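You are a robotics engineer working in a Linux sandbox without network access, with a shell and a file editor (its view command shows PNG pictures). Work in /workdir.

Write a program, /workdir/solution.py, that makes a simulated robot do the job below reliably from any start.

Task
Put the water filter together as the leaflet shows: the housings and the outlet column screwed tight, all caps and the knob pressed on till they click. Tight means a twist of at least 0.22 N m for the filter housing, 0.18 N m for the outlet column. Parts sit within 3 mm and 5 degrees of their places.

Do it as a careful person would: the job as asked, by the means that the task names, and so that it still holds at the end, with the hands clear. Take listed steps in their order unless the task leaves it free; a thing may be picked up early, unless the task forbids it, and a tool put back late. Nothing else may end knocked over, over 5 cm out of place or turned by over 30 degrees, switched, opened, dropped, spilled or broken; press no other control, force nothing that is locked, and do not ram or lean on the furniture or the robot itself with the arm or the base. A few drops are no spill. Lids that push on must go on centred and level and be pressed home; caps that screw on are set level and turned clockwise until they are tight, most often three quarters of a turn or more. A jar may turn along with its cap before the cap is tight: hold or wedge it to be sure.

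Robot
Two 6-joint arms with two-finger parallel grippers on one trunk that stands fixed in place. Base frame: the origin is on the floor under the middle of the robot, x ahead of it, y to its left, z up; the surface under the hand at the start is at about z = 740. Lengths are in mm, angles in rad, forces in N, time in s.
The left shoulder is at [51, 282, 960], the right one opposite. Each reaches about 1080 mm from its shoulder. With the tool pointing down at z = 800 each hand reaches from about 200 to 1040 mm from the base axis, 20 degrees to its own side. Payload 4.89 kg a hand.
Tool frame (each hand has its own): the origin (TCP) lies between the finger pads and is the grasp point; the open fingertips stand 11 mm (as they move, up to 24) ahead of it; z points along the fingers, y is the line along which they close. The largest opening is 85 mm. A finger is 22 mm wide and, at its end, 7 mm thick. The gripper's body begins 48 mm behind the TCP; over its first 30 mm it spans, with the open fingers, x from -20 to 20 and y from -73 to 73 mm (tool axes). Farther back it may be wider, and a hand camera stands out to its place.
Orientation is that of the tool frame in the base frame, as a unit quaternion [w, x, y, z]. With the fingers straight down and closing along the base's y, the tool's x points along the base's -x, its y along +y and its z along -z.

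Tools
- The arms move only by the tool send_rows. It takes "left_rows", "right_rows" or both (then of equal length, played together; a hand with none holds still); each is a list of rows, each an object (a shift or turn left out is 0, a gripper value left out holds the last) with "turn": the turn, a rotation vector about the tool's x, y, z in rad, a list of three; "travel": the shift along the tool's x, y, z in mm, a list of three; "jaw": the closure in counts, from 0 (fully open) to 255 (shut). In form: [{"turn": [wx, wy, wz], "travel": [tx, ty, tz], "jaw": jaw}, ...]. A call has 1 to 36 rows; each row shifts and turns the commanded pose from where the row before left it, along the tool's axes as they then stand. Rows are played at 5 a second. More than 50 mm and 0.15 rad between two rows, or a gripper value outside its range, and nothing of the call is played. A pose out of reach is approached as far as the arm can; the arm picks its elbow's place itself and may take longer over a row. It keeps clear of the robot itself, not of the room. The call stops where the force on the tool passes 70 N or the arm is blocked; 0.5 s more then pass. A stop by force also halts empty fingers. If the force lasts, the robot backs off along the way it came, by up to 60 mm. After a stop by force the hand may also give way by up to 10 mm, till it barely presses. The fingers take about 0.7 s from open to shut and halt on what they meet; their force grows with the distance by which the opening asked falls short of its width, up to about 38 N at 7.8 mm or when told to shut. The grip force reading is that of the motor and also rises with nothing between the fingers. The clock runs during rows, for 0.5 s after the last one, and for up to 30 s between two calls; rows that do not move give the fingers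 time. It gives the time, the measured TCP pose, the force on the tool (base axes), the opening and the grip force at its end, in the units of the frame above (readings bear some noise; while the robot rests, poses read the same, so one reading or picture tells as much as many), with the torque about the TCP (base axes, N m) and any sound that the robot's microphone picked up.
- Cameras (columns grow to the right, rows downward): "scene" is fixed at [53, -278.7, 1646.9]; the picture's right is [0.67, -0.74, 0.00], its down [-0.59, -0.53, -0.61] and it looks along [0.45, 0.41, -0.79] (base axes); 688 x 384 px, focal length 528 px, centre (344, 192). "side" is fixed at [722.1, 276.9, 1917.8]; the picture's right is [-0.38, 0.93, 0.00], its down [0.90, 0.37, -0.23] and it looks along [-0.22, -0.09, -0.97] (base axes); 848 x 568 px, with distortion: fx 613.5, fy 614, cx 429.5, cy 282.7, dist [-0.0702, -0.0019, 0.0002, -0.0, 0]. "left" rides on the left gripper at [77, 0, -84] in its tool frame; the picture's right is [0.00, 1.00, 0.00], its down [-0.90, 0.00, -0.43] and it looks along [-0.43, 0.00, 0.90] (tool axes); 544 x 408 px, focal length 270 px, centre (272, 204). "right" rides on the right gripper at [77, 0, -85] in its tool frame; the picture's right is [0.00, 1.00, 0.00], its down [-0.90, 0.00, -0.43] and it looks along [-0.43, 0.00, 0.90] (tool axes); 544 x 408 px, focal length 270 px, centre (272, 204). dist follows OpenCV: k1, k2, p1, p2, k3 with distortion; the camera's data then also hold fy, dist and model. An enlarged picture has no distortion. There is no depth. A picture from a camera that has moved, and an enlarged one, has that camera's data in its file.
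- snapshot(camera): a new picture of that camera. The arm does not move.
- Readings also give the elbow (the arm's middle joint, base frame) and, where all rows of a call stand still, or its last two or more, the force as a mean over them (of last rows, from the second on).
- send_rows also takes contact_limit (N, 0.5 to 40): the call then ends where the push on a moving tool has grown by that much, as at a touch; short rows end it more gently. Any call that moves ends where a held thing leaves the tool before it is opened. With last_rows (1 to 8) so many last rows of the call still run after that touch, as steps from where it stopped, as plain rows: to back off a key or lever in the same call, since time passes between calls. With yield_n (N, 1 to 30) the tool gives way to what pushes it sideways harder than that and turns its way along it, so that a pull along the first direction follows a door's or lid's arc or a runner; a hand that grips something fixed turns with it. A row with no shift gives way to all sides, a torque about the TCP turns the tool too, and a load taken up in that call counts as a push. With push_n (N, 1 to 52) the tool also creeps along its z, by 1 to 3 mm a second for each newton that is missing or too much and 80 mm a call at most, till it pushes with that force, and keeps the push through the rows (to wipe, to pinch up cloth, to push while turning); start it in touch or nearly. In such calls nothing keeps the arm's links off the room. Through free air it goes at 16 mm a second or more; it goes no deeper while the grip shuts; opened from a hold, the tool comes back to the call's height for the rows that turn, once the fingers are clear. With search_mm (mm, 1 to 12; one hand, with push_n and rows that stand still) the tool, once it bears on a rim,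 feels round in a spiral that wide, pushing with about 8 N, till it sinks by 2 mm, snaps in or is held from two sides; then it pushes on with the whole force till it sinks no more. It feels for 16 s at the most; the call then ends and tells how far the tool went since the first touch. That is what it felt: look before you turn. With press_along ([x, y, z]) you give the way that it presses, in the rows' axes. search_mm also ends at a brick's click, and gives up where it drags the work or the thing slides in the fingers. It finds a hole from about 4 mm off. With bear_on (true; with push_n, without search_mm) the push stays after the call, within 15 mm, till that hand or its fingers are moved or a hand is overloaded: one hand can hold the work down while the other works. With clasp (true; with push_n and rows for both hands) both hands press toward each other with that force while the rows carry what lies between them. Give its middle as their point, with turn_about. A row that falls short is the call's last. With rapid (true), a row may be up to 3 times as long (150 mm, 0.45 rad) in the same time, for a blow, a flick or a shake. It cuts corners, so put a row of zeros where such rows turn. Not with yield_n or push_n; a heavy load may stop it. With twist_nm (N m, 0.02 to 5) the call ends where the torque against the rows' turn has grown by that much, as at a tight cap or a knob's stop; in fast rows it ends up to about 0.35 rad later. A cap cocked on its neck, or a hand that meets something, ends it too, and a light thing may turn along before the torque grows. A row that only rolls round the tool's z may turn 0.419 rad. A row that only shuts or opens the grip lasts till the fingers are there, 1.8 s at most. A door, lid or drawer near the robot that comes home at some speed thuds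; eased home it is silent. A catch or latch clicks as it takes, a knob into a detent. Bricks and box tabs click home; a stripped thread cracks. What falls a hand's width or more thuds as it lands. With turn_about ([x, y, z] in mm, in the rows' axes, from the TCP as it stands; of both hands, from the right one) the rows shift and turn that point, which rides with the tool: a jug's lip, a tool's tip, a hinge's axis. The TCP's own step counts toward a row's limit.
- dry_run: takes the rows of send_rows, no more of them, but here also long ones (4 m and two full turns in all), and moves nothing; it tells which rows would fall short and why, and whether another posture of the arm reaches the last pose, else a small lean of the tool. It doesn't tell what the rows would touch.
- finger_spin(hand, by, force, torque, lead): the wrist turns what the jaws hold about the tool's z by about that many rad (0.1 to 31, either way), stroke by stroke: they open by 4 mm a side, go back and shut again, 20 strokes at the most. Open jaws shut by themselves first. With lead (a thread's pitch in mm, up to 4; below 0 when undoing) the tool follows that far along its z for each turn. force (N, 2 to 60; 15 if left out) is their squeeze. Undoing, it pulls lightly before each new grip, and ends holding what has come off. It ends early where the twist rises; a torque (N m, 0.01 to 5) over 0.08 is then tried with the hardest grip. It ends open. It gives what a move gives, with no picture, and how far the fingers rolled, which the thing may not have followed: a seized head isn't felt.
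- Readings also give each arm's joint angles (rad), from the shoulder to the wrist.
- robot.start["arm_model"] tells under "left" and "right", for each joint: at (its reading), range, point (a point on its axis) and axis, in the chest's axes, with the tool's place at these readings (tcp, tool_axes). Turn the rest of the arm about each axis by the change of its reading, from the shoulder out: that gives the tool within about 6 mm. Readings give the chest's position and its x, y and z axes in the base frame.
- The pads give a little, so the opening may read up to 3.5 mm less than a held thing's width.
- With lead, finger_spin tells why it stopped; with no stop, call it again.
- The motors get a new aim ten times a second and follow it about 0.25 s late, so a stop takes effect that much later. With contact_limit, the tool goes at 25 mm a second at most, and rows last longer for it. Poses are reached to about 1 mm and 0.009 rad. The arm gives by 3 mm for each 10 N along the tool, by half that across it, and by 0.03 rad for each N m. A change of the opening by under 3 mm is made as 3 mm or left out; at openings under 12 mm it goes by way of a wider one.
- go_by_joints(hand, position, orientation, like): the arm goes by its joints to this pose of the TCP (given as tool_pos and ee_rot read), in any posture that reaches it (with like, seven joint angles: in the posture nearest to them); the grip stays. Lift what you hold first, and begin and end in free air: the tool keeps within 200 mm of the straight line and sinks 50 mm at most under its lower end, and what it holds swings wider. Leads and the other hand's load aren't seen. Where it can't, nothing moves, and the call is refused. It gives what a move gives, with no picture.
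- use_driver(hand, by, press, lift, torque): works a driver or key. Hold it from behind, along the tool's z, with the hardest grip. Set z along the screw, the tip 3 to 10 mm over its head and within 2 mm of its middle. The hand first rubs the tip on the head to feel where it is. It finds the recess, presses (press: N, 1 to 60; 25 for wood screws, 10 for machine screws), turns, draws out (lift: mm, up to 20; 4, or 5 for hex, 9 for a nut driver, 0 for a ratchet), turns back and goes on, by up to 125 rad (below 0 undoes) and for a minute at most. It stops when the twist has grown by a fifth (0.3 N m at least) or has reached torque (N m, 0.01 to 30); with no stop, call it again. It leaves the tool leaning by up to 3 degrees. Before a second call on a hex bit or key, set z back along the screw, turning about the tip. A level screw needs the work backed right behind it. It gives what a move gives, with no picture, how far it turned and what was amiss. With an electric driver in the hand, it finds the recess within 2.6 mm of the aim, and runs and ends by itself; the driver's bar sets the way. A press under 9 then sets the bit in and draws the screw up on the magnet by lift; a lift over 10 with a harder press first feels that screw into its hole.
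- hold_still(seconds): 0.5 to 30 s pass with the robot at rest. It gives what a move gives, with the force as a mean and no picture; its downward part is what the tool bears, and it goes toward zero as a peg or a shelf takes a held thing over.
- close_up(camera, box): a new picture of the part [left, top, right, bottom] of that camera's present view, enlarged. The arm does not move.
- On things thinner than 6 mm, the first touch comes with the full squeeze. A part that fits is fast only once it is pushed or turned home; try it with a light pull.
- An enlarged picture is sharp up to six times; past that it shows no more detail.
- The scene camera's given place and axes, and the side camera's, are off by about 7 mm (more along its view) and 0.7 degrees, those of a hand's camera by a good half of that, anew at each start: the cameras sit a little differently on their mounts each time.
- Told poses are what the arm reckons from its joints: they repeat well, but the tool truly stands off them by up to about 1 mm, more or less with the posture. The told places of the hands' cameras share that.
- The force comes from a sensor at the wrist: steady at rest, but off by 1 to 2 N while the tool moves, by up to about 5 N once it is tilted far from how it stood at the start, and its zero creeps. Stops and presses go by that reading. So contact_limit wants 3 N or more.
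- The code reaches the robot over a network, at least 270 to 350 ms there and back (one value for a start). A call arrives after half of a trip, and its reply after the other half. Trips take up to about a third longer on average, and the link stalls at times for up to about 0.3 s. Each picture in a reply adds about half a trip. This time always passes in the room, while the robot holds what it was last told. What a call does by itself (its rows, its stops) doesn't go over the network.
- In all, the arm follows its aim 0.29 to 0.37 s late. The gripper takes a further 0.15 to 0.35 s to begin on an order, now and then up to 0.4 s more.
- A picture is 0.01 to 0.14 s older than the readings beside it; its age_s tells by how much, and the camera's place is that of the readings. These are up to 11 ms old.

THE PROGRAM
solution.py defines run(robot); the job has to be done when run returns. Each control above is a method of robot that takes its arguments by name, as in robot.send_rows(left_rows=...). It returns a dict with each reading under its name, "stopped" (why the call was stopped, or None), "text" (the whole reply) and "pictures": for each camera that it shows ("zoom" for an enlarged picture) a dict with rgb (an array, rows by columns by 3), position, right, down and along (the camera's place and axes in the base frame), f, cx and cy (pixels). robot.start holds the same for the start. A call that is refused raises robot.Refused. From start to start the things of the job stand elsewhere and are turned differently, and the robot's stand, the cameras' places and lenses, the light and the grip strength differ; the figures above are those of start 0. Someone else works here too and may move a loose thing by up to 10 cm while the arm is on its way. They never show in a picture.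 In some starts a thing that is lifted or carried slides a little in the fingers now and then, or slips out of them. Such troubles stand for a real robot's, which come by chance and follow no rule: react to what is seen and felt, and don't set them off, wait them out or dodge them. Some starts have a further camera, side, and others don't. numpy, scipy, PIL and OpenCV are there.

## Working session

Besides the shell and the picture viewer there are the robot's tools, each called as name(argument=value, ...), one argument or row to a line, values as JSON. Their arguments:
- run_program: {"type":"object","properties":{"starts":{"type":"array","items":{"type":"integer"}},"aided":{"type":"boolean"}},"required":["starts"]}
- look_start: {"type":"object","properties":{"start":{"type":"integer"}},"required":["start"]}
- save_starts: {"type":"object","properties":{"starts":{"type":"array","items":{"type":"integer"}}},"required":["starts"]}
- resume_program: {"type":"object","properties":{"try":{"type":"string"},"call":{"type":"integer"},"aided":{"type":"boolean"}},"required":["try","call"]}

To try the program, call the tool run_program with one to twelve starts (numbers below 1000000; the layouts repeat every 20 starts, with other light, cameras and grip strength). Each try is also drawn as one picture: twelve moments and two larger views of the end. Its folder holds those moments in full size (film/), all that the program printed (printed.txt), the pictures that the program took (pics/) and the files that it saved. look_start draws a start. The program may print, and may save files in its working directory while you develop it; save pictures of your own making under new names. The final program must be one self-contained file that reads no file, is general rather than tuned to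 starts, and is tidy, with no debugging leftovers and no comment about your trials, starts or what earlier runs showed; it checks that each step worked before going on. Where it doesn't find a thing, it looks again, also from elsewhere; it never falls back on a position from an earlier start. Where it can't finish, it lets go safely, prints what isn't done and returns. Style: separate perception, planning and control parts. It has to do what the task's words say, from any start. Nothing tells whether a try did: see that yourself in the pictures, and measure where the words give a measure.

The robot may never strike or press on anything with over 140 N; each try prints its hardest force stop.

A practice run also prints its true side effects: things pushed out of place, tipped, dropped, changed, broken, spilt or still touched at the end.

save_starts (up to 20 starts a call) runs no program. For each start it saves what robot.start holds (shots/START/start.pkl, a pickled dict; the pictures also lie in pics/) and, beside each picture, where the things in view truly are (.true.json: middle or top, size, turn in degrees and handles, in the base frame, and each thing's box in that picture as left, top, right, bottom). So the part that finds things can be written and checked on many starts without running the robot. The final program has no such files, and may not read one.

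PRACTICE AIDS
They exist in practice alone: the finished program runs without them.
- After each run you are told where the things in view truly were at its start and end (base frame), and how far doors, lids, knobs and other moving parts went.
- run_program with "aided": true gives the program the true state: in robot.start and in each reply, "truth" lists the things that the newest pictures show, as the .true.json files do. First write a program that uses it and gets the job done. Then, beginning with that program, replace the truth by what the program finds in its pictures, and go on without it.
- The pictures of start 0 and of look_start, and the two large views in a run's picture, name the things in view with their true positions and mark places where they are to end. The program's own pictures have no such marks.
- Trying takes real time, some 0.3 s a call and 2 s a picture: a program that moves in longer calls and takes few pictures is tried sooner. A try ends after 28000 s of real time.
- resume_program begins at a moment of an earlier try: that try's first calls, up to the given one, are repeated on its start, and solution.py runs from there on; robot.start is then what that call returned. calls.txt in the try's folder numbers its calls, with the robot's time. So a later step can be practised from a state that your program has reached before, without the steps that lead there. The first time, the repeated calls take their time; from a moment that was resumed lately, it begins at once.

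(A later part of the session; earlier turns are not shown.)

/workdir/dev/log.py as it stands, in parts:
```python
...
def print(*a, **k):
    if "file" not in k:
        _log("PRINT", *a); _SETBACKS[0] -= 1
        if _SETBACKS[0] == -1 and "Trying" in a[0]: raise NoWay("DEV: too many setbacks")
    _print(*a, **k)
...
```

```bash
cd /workdir && cat src/24_survey.py; ./build.sh; awk 'length>120{n++} length>125{m++} END{print n, m}' solution.py; python3 -m pyflakes solution.py 2>&1 | head; python3 - <<'EOF'
import ast,re,collections
s=open('/workdir/solution.py').read(); t=ast.parse(s)
names=[]
for n in ast.walk(t):
    if isinstance(n,(ast.FunctionDef,ast.ClassDef)): names.append(n.name)
    if isinstance(n,ast.Name) and isinstance(n.ctx,ast.Store): names.append(n.id)
    if isinstance(n,ast.Attribute) and isinstance(n.ctx,ast.Store): names.append(n.attr)
    if isinstance(n,ast.arg): names.append(n.arg)
    if isinstance(n,ast.alias): names.append(n.asname or n.name)
c=collections.Counter(re.findall(r'\w+',s))
print([n for n in set(names) if c[n]<2])
for f in ast.walk(t):
    if isinstance(f,ast.FunctionDef):
        st={n.id for n in ast.walk(f) if isinstance(n,ast.Name) and isinstance(n.ctx,ast.Store)}|{a.arg for a in f.args.args}
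        ld={n.id for n in ast.walk(f) if isinstance(n,ast.Name) and isinstance(n.ctx,ast.Load)}
        if st-ld-{'_','self'}: print(f.name,st-ld-{'_','self'})
ld={n.attr for n in ast.walk(t) if isinstance(n,ast.Attribute) and isinstance(n.ctx,ast.Load)}
print({n.attr for n in ast.walk(t) if isinstance(n,ast.Attribute) and isinstance(n.ctx,ast.Store)}-ld)
EOF
```

```text
# --------------------------------------------------------------------------------------
# Perception: what stands where on the table
# --------------------------------------------------------------------------------------

CELL = 2.5
GRID_X, GRID_Y = np.arange(120.0, 1080.0, CELL), np.arange(-620.0, 950.0, CELL)
GRID = np.stack([*np.meshgrid(GRID_X, GRID_Y, indexing="ij"), np.full((len(GRID_X), len(GRID_Y)), TABLE_Z)], -1)
LEAFLET_LEAN, LEAFLET_LENGTH = 0.52, 330.0
TALLEST_THING = 160.0


def stencil(size, yaw, inside):
    """A kernel over the grid that averages the cells for which inside(along, across) holds."""
    line = CELL * np.arange(-math.ceil(size / CELL), math.ceil(size / CELL) + 1)
    x, y = np.meshgrid(line, line, indexing="ij")
    kernel = inside(x * math.cos(yaw) + y * math.sin(yaw), y * math.cos(yaw) - x * math.sin(yaw))
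    return kernel.astype(np.float32) / max(kernel.sum(), 1)


def annulus(inner, outer):
    return stencil(outer, 0, lambda a, b: (np.hypot(a, b) >= inner) & (np.hypot(a, b) <= outer))


def bar(yaw, start, end, half_width, hollow=0.0):
    size = math.hypot(max(abs(start), abs(end)), half_width)
    return stencil(size, yaw, lambda a, b: (a >= start) & (a <= end) & (abs(b) <= half_width) & (abs(b) >= hollow))


def border(yaw, half_length, half_width, gap, breadth):
    def inside(a, b):
        out = np.maximum(np.abs(a) - half_length, np.abs(b) - half_width)
        return (out >= gap) & (out <= gap + breadth)
    return stencil(math.hypot(half_length, half_width) + 1.5 * max(gap + breadth, 0), yaw, inside)


def contrast(plane, inside, outside):
    """For each cell the plane's mean under one kernel less that under another."""
    size = max(len(inside), len(outside))
    inside, outside = (np.pad(kernel, (size - len(kernel)) // 2) for kernel in (inside, outside))
    return cv2.filter2D(plane, -1, inside - outside, borderType=cv2.BORDER_CONSTANT)


def best_over(yaws, score):
    scores = np.stack([score(yaw) for yaw in yaws])
    return scores.max(0), np.asarray(yaws)[scores.argmax(0)]


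def peaks(score, spacing, least, count):
    """Grid indices of the highest maxima that lie apart from each other."""
    score, found = score.astype(np.float32), []
    while len(found) < count and score.max() > least:
        row, column = np.unravel_index(score.argmax(), score.shape)
        found.append((row, column))
        cv2.circle(score, (int(column), int(row)), round(spacing / CELL), -1.0, -1)
    return found


def front_edge(cells, depth):
    """The frame of the straight near edge of a region of the grid, and the points on that edge."""
    columns = np.flatnonzero(cells.any(0))
    points = GRID[cells[:, columns].argmax(0), columns]
    points = points[np.abs(points[:, 0] - np.percentile(points[:, 0], 35)) < depth]
    slope, offset = least_squares(lambda c: points[:, 0] - c[0] * points[:, 1] - c[1],
                                  (0.0, np.median(points[:, 0])), loss="cauchy", f_scale=2.0).x
    frame = upright((offset, 0.0), 0.0, -math.atan(slope))
    return frame, frame.to_local(points)


def value_at(cells, point):
    return ndimage.map_coordinates(cells, (point - GRID[0, 0])[:2, None] / CELL, order=0)[0]


def within(table, inset):
    return (np.abs(table.at.to_local(GRID)[..., :2]) < table.half[:2] - inset).all(-1)


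class Relief:
    """Whatever stands on the table up to the given heights over the grid, as a solid."""
    STEP = 2 * CELL

    def __init__(self, heights):
        self.heights = heights
        coarse = ndimage.maximum_filter(heights, 2)[::2, ::2]
        levels = np.arange(self.STEP / 2, TALLEST_THING + 70, self.STEP)
        self.field = np.float32(ndimage.distance_transform_edt(coarse[..., None] < levels, self.STEP) - self.STEP / 2)
        self.at = Pose(GRID[0, 0] + UP * self.STEP / 2)
        self.sphere = np.zeros(3), 1e5

    def distance(self, q):
        above = np.maximum(q[:, 2] - self.STEP * (self.field.shape[2] - 1), 0)
        return above + ndimage.map_coordinates(self.field, q.T / self.STEP, order=1, mode="nearest")


class Survey:
    """Wide views of the table, laid over each other on level planes."""

    def __init__(self, views, tone):
        self.views = views
        self.masks = [colour_masks(view, tone[view.hand]) for view in views]
        self.clear = [unhidden(view, view.hand_pieces) for view in views]

    def ignore(self, pieces):
        """Leaves out of what follows the pixels that these known things cover."""
        self.clear = [clear & unhidden(view, pieces) for view, clear in zip(self.views, self.clear)]

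    def layers(self, colour, height):
        """Each view's mask on the plane at that height, and where the view sees that plane."""
        layers = []
        for view, masks, clear in zip(self.views, self.masks, self.clear):
            lens = np.array([[view.f, 0, view.centre[0]], [0, view.f, view.centre[1]], [0, 0, 1]])
            to_pixels = lens @ np.c_[CELL * view.pose.R.T[:, [1, 0]], view.pose.to_local(GRID[0, 0] + UP * height)]
            layers.append([cv2.warpPerspective(image, to_pixels, GRID.shape[1::-1],
                                               flags=cv2.INTER_LINEAR | cv2.WARP_INVERSE_MAP)
                           for image in np.float32([masks[colour], clear])])
        values, seen = np.moveaxis(layers, 1, 0)
        return values * (seen > 0.9), seen > 0.9

    def plane(self, colour, *heights):
        sums = np.sum([[layer.sum(0) for layer in self.layers(colour, height)] for height in heights], 0)
        return (sums[0] / (sums[1] + 0.15 * len(heights))).astype(np.float32)

    def empty(self, height):
        """The cells at that height through which a view sees bare table, and the cells seen at all."""
        values, seen = self.layers("table", height)
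        return cv2.GaussianBlur(values.max(0), (0, 0), 0.8) > 0.6, seen.any(0)

    def table_top(self):
        """A block for the table as far as it has been seen."""
        labels, count = ndimage.label(ndimage.binary_opening(self.empty(0.0)[0], np.ones((5, 5))))
        sizes = np.bincount(labels.ravel())[1:]
        cells = np.isin(labels, 1 + np.flatnonzero(sizes >= 0.05 * sizes.max()))
        frame, _ = front_edge(cells, 40.0)
        (_, right, _), (far, left, _) = np.percentile(frame.to_local(GRID[cells]), (0, 99.99), axis=0)
        return placed([block((0, far), (right, left), (-60, 0))], frame)[0]

    def leaflets(self, table):
        """The leaning sheets at the back of the table."""
        bare, seen = self.empty(0.0)
        back = within(table, 0) & (table.at.to_local(GRID)[..., 0] > table.half[0] - 300)
        covered = back & seen & ~ndimage.binary_opening(bare, np.ones((3, 3)))
        labels, count = ndimage.label(ndimage.binary_opening(covered, np.ones((20, 60))))
        sheets = []
        for label in range(1, count + 1):
            frame, edge = front_edge(labels == label, 20.0)
            sheet = block((-CELL, 170), (edge[:, 1].min() - CELL, edge[:, 1].max() + CELL), (0, LEAFLET_LENGTH))
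            sheets += placed([sheet], Pose(frame.p, frame.R @ turn((0, LEAFLET_LEAN, 0))))
        return sheets

    def heights(self, table, known=()):
        """How high things can reach on each cell, leaving out the known solids."""
        bare, seen = self.empty(0.0)
        covered = seen & ~bare & within(table, 8) & (distance_to(known, GRID + UP * 10) > 9)
        covered = ndimage.binary_opening(covered, np.ones((4, 4)))
        heights = np.zeros(covered.shape, np.float32)
        for height in np.arange(10.0, TALLEST_THING + 1, 10.0):
            heights[covered] = height
            covered &= ~self.empty(height)[0]
        tall = ndimage.maximum_filter(heights * (heights > 45), 7)
        return np.maximum(heights, tall)

    def nearest_views(self, point, count):
        def worth(i):
            uv = self.views[i].project(point)
            seen = self.views[i].contains(uv, 15) and self.clear[i][int(uv[1]), int(uv[0])]
            return np.linalg.norm(self.views[i].pose.p - point) + (0 if seen else 1e4)
        order = sorted(range(len(self.views)), key=worth)
        return [self.views[i] for i in order[:count] if worth(i) < 1e4]

    def base(self, allowed, model):
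        """The fit of the base, told from other white things by the model of what stands on it."""
        white = self.plane("white", DECK)
        score, yaws = best_over(np.arange(0, math.pi, math.pi / 48), lambda yaw: contrast(
            white, border(yaw, 180, 50, -22, 18), border(yaw, 180, 50, 6, 16)))
        fits = [fit_solid(views, model, [upright(GRID[i], 0, yaws[i] + flip)], (10, 10, 0, 0, 0, 0.05), 10)
                for i in peaks(score * allowed, 60, 0.2, 2) for flip in (0, math.pi)
                if (views := self.nearest_views(GRID[i] + UP * DECK, 3))]
        return max(fits, key=lambda fit: fit.support, default=None)

    def standing_score(self, kind, level):
        if kind is SPOUT:
            hub, arm = self.plane("chrome", level + 20), self.plane("chrome", level + 27)
            score, yaws = best_over(np.arange(0, 2 * math.pi, math.pi / 36), lambda yaw: contrast(
                arm, bar(yaw, 30, 85, 4), bar(yaw, 30, 85, 14)))
            return contrast(hub, annulus(7, 15), annulus(21, 30)) + score, yaws
        scores = []
        for patch in kind.showing(0.0):
            count = math.ceil((patch.high - patch.low) / 25)
            plane = self.plane(patch.colour, *(level + np.linspace(patch.low, patch.high, 2 * count + 1)[1::2]))
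            inside = annulus(patch.bore, max(patch.radius - 1, patch.bore + 3))
            scores.append(contrast(plane, inside, annulus(patch.radius + 4, patch.radius + 12) * patch.stands_out))
            if kind is SEAL:
                scores = [2 * np.minimum(scores[0], contrast(plane, inside, annulus(14, 21)))]
        return jointly(scores), np.zeros(GRID.shape[:2])

    def lying_score(self, kind):
        planes = [self.plane(patch.colour, kind.radius) for patch in kind.patches]

        def score(yaw):
            scores = []
            for plane, patch in zip(planes, kind.patches):
                start, end = patch.low - kind.height / 2, patch.high - kind.height / 2
                around = bar(yaw, start - 8, end + 8, patch.radius + 10) * patch.stands_out
                scores.append(contrast(plane, bar(yaw, start, end, patch.radius), around))
            return 2 * jointly(scores)
        return best_over(np.arange(0, 2 * math.pi, math.pi / 18), score)

    def room_round(self, radius):
        """For each cell the share of its surroundings that may be bare table or lie before the table."""
        bare, seen = self.empty(0.0)
        before = np.cumsum(ndimage.maximum_filter1d(bare, 41, axis=1), 0) == 0
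        return cv2.filter2D((bare | ~seen | before).astype(np.float32), -1, annulus(radius + 4, radius + 20))

    def candidates(self, kind, expected, lying):
        """Places that look like a lying or a standing part of this kind."""
        score, yaws = self.lying_score(kind) if lying else self.standing_score(kind, kind.rest)
        if not lying and not kind.rest:
            score = score * ramp(self.room_round(kind.radius), 0.3, 0.6)
        for i in peaks(score * expected, kind.radius + 14, 0.12, 16 if lying else kind.count + 3):
            for slide in (0.0, -9.0, 9.0) if lying else (0.0,):
                pose = resting(kind, GRID[i] + slide * heading(yaws[i]), lying * math.pi / 2, yaws[i], kind.rest)
                yield Part(kind, pose, expected[i])

    def find(self, kind, expected, known, lying):
        """The parts of this kind that the views show apart from the known solids, the likeliest first.

        expected tells for each cell how well such a part may be there.
        """
        found, free = [], distance_to(known, GRID + UP * (DECK + 5), 5.0) > 3
        for part in self.candidates(kind, expected * free, lying):
            if views := self.nearest_views(part.middle, 3):
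                fit = fit_part(part, views, 6.0, known)
                looks = likeness(Part(kind, fit.pose), self.views, self.masks, self.clear)
                found.append(Part(kind, fit.pose, part.score * looks * math.sqrt(fit.support)))
        return apart(found)

    def kit(self, table, base, leaflets):
        """All parts of the kit that are seen, and the heights of what else covers the table."""
        known, parts = placed([SLAB] + BASE_MODEL, base) + leaflets, []
        expected = within(table, 0) * ramp(np.linalg.norm(GRID - base.p, axis=2), 850, 600)
        self.ignore(known)
        for kind in KINDS:
            found = self.find(kind, expected, known, lying=kind is HOUSING)[:kind.count]
            pieces = [piece for part in found for piece in part.pieces]
            self.ignore(pieces)
            parts, known = parts + found, known + pieces
        return parts, self.heights(table, known)


def apart(parts):
    """The parts by their scores, without those that stand in a likelier one's place."""
    chosen = []
    for part in sorted(parts, key=lambda part: -part.score):
        if all(flat_distance(part.middle, other.middle) > 1.6 * part.kind.radius
               and flat_distance(part.mark, other.mark) > 0.7 * part.kind.radius for other in chosen):
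            chosen.append(part)
    return chosen


def fit_part(part, views, reach, others, freely=False):
    """Fit a part that keeps its height and its lean or, freely, that may change these too."""
    turns = part.kind is SPOUT or abs(part.pose.axis[2]) < 0.9
    yaws = (0.0, -0.12, 0.12) if turns and part.kind is not SPOUT and not freely else (0.0,)
    sigma = (3, 3, 3, 0.12, 0.12, 0.12) if freely else (reach, reach, 0.3, 0, 0, 0.15 * turns)
    centred = Pose(part.pose.p - part.middle, part.pose.R)
    guesses = [Pose(part.middle, turn(UP * yaw)) for yaw in yaws]
    fit = fit_solid(views, placed(part.kind.model, centred), guesses, sigma, reach, others)
    return replace(fit, pose=fit.pose @ centred)
2608 solution.py
22 7
python3.13: No module named pyflakes
['__matmul__', 'grip', 'run']
likeness {'row'}
table_top {'count'}
{'grip'}
```

```bash
cd /workdir && cat dev/drop.py | cut -c1-220; grep -l find_base runs/0[23]*/log.txt | wc -l; grep -h -B2 find_base runs/02[5-9]*/log.txt runs/03*/log.txt | cut -c1-130 | head -24; awk 'length>120{print FILENAME":"FNR": "$0}' src/*.py
```

```text
# ---------------- drop test (development only; run aided): the real job, but the fingers let parts fall ----------------
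_SETBACKS[0] = 10 ** 6
_SEEN, _RNG, _DROP, _CHANCE = set(), [None], [None], [0.0]
_getattr = _Robot.__getattr__
def _getattr2(s, name):
    f = _getattr(s, name)
    def call(**kw):
        rep = f(**kw)
        if name in ("snapshot", "close_up") and rep.get("truth"):
            T = rep["truth"]; T = T["things"] if isinstance(T, dict) else T
            held = any(a.load for a in _JOB[0].arms.values())
            for t in T:
                key = (t["name"], tuple(t.get("centre") or ()), t.get("tilt"))
                if key not in _SEEN and not held:
                    _SEEN.add(key)
                    if _JOB[0].scene is not None and _JOB[0].scene.loose: _log("   TRUE", *key, "yaw", t.get("yaw"))
        return rep
    return call
_Robot.__getattr__ = _getattr2
_take = Job.take
def _take2(s, arm, T):
    if _RNG[0].random() < _CHANCE[0]: _DROP[0] = int(_RNG[0].choice([1, 2, 2, 3, 3, 3, 4, 5, 6, 7, 8, 10]))
    _CHANCE[0] = 0.12 if T.part.kind is HOUSING and _DROP[0] is None else 0.0
    return _take(s, arm, T)
Job.take = _take2
_follow = Arm.follow
def _follow2(s, legs, opening=None, **o):
    if _DROP[0] and s.load and not o:
        poses = [p for leg in legs for p in leg]; n = _DROP[0]
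        if n > len(poses) and len(poses) <= 3 and n > 3 and np.allclose(poses[-1].p[:2], s.aim.p[:2]): _DROP[0] -= 3; return _follow(s, legs, opening, **o)
        _DROP[0] = None; rows = []
        for pose in poses[:n + 2]:
            change, s.aim = s.aim.inverse() @ pose, pose
            rows.append({"travel": change.p.tolist(), "turn": turn_of(change.R).tolist()})
        (kind, hold), s.load = s.load, None
        rows[min(n, len(rows)) - 1]["jaw"] = s.jaw(grip_width(kind, hold) + 6); s.play(rows); s.aim = s.pose; s.stopped = "left the tool"
        _log("   DROPPED", kind.name, "at", s.pose.p, "row", n)
        raise Slip("the %s was dropped on purpose" % kind.name)
    return _follow(s, legs, opening, **o)
Arm.follow = _follow2
_CHANCES = {"inlet cap": .8, "seal": .55, "riser pipe": .55, "retainer cap": .45, "housing": .25, "outlet washer": .8, "outlet column": .6, "spout": .8, "knob": .7}
def _run(robot):
    job, dead, result = Job(robot), set(), []
    _RNG[0] = np.random.default_rng(int(abs(sum(robot.start["left_tool_pos"]) * 1000)) + int(np.asarray(robot.start["pictures"]["left"]["rgb"], float).sum()))
    job.survey()
    for step in leaflet_steps():
        if step.x not in dead:
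            _CHANCE[0] = _CHANCES.get(step.kind.name, .3) * (time.time() - _T0 < 4200); _DROP[0] = None
            try: job.do(step); continue
            except NoWay as e:
                _log("==== FAILED", e); result.append(str(e)); dead.add(step.x)
                with contextlib.suppress(NoWay): job.recover()
                stuck = [p for p in job.scene.loose_of(step.kind)]
        if job.scene.lacks(step.kind): job.scene.fitted.append(Part(step.kind, Pose(np.array([0, 0, -900.0]))))
    _print("FAILED:", result); job.withdraw()
_print2 = print
def print(*a, **k):
    if "file" in k: return _print2(*a, **k)
    _log("PRINT", *a)
6
c609 t1558    held  v091 d [0.24 0.15 0.29] turn [ 0.09 -0.25  0.33] sup 0.77 scale 1.001
c610 t1558    guide v092 d [0. 0. 0.] alone [0. 0. 0.] sup 0.00 scale 1.000
c614 t1564    find_base [462.69 241.33 740.  ] -81.49
c616 t1570    held  v093 d [-0.06 -0.6   0.08] turn [ 0.22 -0.19  0.23] sup 0.80 scale 1.000
c617 t1570    guide v094 d [0. 0. 0.] alone [0. 0. 0.] sup 0.00 scale 1.000
c621 t1576    find_base [460.95 241.87 740.  ] -80.37
c623 t1582    held  v095 d [-0.29 -0.01 -0.03] turn [ 0.18 -0.31  0.21] sup 0.80 scale 0.999
c624 t1582    guide v096 d [0. 0. 0.] alone [0. 0. 0.] sup 0.00 scale 1.000
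c628 t1588    find_base [460.46 242.02 740.  ] -80.32
c630 t1595    held  v097 d [-0.15 -0.42 -0.08] turn [ 0.01 -0.16  0.29] sup 0.78 scale 1.000
c631 t1595    guide v098 d [0. 0. 0.] alone [0. 0. 0.] sup 0.00 scale 1.000
c635 t1601    find_base [460.8  242.03 740.  ] -80.24
--
c685 t1605    held  v106 d [-0.65  0.24  0.07] turn [ 0.09 -1.24 -0.49] sup 0.57 scale 0.998
c686 t1605    guide v107 d [-6.63 -7.93  0.01] alone [0. 0. 0.] sup 0.10 scale 1.000
c690 t1612    find_base [525.65 249.82 740.  ] -98.54
c692 t1617    held  v108 d [-0.26  0.39  0.22] turn [ 0.11 -0.81 -0.57] sup 0.59 scale 0.999
c693 t1617    guide v109 d [10.56  8.3   0.03] alone [0. 0. 0.] sup 0.00 scale 1.000
c697 t1625    find_base [525.68 249.63 740.  ] -98.52
c699 t1631    held  v110 d [-0.58  0.53  0.28] turn [-0.22 -2.2   0.17] sup 0.55 scale 1.001
c700 t1631    guide v111 d [9.9  2.64 0.  ] alone [0. 0. 0.] sup 0.03 scale 1.000
c704 t1638    find_base [525.49 249.83 740.  ] -98.51
c706 t1644    held  v112 d [-0.61  0.52  0.27] turn [-0.23 -2.41  0.13] sup 0.58 scale 1.001
c707 t1644    guide v113 d [-4.43 -8.41  0.02] alone [0. 0. 0.] sup 0.10 scale 1.001
src/12_kit.py:201:     steps += [Step(kind, x, riser, 134.0, BOSS_TOP, BOSS_TOP, "slide") for kind, x, riser in zip(CARTRIDGES, BOSS_X, risers)]
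src/25_stray.py:58:         return [GRID[i] + UP * heights[scores[i].argmax()] for i in peaks(scores.max(-1) * expected, size + 20, 0.02, 8)]
src/25_stray.py:75:             scores = sum(resemblance(kind, feet, rotations, *seen, blur) for seen in zip(views, masks)) * ramp(sunk, 6, 0)
src/25_stray.py:112:                   for lying in {False, self.kind is HOUSING} for part in self.find(self.kind, expected, self.known, lying)[:2]]
src/25_stray.py:127:     return replace(part, pose=resting(kind, part.middle, nearest, yaw_of(pose.R[:, 0]) if kind is SPOUT else yaw, level))
src/26_measure.py:19:                     sightings.append((view, station, fit.pose.to_local(points), view.match_edges(points, tangents, 1.5)))
src/28_scene.py:40:         return [part for part in parts if flat_distance(part.middle, guide) < step.kind.radius + step.guide.radius] or parts
src/28_scene.py:64:         return self.walls + self.leaflets + placed(STUDS, self.base) + [piece for part in parts for piece in part.pieces]
src/32_plan.py:67:         rotations = [turn_onto(UP, sense * pose.axis) @ turn(UP * yaw) @ (np.eye(3) if sense > 0 else DOWN) for yaw in YAWS]
src/32_plan.py:157:         self.other_arm = {hand: kinematics[other].solids(self.rest[other], 30.0) for hand, other in (HANDS, HANDS[::-1])}
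src/32_plan.py:321:         """A transfer that stands a part up, or else lays it down, on a free spot away from the given points; or None."""
src/32_plan.py:325:             fresh = [spot for spot in spots if abs(part.pose.lean - lean) > 0.4 or flat_distance(spot, part.middle) > 60]
src/32_plan.py:366:             tools = [Pose(top + way * (FINGER_WIDTH / 2 - overlap), tool_rotation(yaw_of(way) + flip)) for flip in (0.0, math.pi)]
src/32_plan.py:413:         """The tool poses that take the seated spout's arm between the fingers from that far askew to its bearing; or None."""
src/32_plan.py:414:         bearings = [seat @ Pose(np.zeros(3), turn(UP * angle)) for angle in np.linspace(askew, 0, 2 + int(abs(askew) / 0.12))]
src/32_plan.py:440:             options += [(pose, eye) for pose, eye, free, fold in zip(poses, eyes, room, joints[:, 2]) if free > 15 and fold < FOLDED_ELBOW
src/32_plan.py:443:         group = max(groups, key=lambda group: min((math.dist(a[1], b[1]) for a, b in itertools.combinations(group, 2)), default=0))
src/50_job.py:59:         views = [view_from(right, row, y) for row, y in ((NEAR_ROW, -80), (FAR_ROW, -80), (FAR_ROW, -330), (NEAR_ROW, -330))]
src/50_job.py:150:             expected = within(table, -10) * ramp(np.linalg.norm(GRID - at_height(near, TABLE_Z), axis=2), reach + 60, reach)
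src/50_job.py:164:         doubts = sum(other.kind is part.kind and flat_distance(other.middle, part.middle) < 12 for other in self.mistaken)
src/50_job.py:264:         pick = min(tools_for(kind, part.pose, transfer.hold), key=lambda tool: angle_between(tool, transfer.pick), default=None)
src/50_job.py:519:         """Leaves the hand empty: a part that is still held is put on a free spot or, failing that, on what is under it."""
```

```bash
cd /workdir && ls && wc -l src/*.py && awk 'length>120{print FILENAME":"FNR": "$0}' src/*.py && grep -n "\.grip\b" src/*.py dev/*.py
```

```text
__pycache__
build.sh
dev
pics
runs
shots
solution.py
src
start0
truth.py
   101 src/00_head.py
   122 src/10_solids.py
   212 src/12_kit.py
    39 src/14_hand.py
   184 src/20_vision.py
    99 src/22_colour.py
   269 src/24_survey.py
   127 src/25_stray.py
    81 src/26_measure.py
    92 src/28_scene.py
    88 src/30_arm.py
   471 src/32_plan.py
   132 src/40_control.py
   578 src/50_job.py
    13 src/90_run.py
  2608 total
src/12_kit.py:201:     steps += [Step(kind, x, riser, 134.0, BOSS_TOP, BOSS_TOP, "slide") for kind, x, riser in zip(CARTRIDGES, BOSS_X, risers)]
src/25_stray.py:58:         return [GRID[i] + UP * heights[scores[i].argmax()] for i in peaks(scores.max(-1) * expected, size + 20, 0.02, 8)]
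src/25_stray.py:75:             scores = sum(resemblance(kind, feet, rotations, *seen, blur) for seen in zip(views, masks)) * ramp(sunk, 6, 0)
src/25_stray.py:112:                   for lying in {False, self.kind is HOUSING} for part in self.find(self.kind, expected, self.known, lying)[:2]]
src/25_stray.py:127:     return replace(part, pose=resting(kind, part.middle, nearest, yaw_of(pose.R[:, 0]) if kind is SPOUT else yaw, level))
src/26_measure.py:19:                     sightings.append((view, station, fit.pose.to_local(points), view.match_edges(points, tangents, 1.5)))
src/28_scene.py:40:         return [part for part in parts if flat_distance(part.middle, guide) < step.kind.radius + step.guide.radius] or parts
src/28_scene.py:64:         return self.walls + self.leaflets + placed(STUDS, self.base) + [piece for part in parts for piece in part.pieces]
src/32_plan.py:67:         rotations = [turn_onto(UP, sense * pose.axis) @ turn(UP * yaw) @ (np.eye(3) if sense > 0 else DOWN) for yaw in YAWS]
src/32_plan.py:157:         self.other_arm = {hand: kinematics[other].solids(self.rest[other], 30.0) for hand, other in (HANDS, HANDS[::-1])}
src/32_plan.py:321:         """A transfer that stands a part up, or else lays it down, on a free spot away from the given points; or None."""
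src/32_plan.py:325:             fresh = [spot for spot in spots if abs(part.pose.lean - lean) > 0.4 or flat_distance(spot, part.middle) > 60]
src/32_plan.py:366:             tools = [Pose(top + way * (FINGER_WIDTH / 2 - overlap), tool_rotation(yaw_of(way) + flip)) for flip in (0.0, math.pi)]
src/32_plan.py:413:         """The tool poses that take the seated spout's arm between the fingers from that far askew to its bearing; or None."""
src/32_plan.py:414:         bearings = [seat @ Pose(np.zeros(3), turn(UP * angle)) for angle in np.linspace(askew, 0, 2 + int(abs(askew) / 0.12))]
src/32_plan.py:440:             options += [(pose, eye) for pose, eye, free, fold in zip(poses, eyes, room, joints[:, 2]) if free > 15 and fold < FOLDED_ELBOW
src/32_plan.py:443:         group = max(groups, key=lambda group: min((math.dist(a[1], b[1]) for a, b in itertools.combinations(group, 2)), default=0))
src/50_job.py:59:         views = [view_from(right, row, y) for row, y in ((NEAR_ROW, -80), (FAR_ROW, -80), (FAR_ROW, -330), (NEAR_ROW, -330))]
src/50_job.py:150:             expected = within(table, -10) * ramp(np.linalg.norm(GRID - at_height(near, TABLE_Z), axis=2), reach + 60, reach)
src/50_job.py:164:         doubts = sum(other.kind is part.kind and flat_distance(other.middle, part.middle) < 12 for other in self.mistaken)
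src/50_job.py:264:         pick = min(tools_for(kind, part.pose, transfer.hold), key=lambda tool: angle_between(tool, transfer.pick), default=None)
src/50_job.py:519:         """Leaves the hand empty: a part that is still held is put on a free spot or, failing that, on what is under it."""
src/40_control.py:34:        self.opening, self.grip = reply[f"{self.hand}_opening"], reply[f"{self.hand}_grasp_force"]
dev/exp_arm.py:12:        s.opening=rep[h+'_opening']; s.force=np.array(rep[h+'_ft_force']); s.torque=np.array(rep[h+'_wrist_torque']); s.grip=rep[h+'_grasp_force']
dev/exp_arm.py:15:        print(tag,'t=%.1f'%s.rep['clock'],s.pose.p,'F',s.force,'T',s.torque,'open',s.opening,'grip',s.grip,ex or '')
dev/log.py:71:_wrap(Job, "take", lambda r, s, arm, T: _log("   take", r, s.arms[T.hand].opening, s.arms[T.hand].grip))
```

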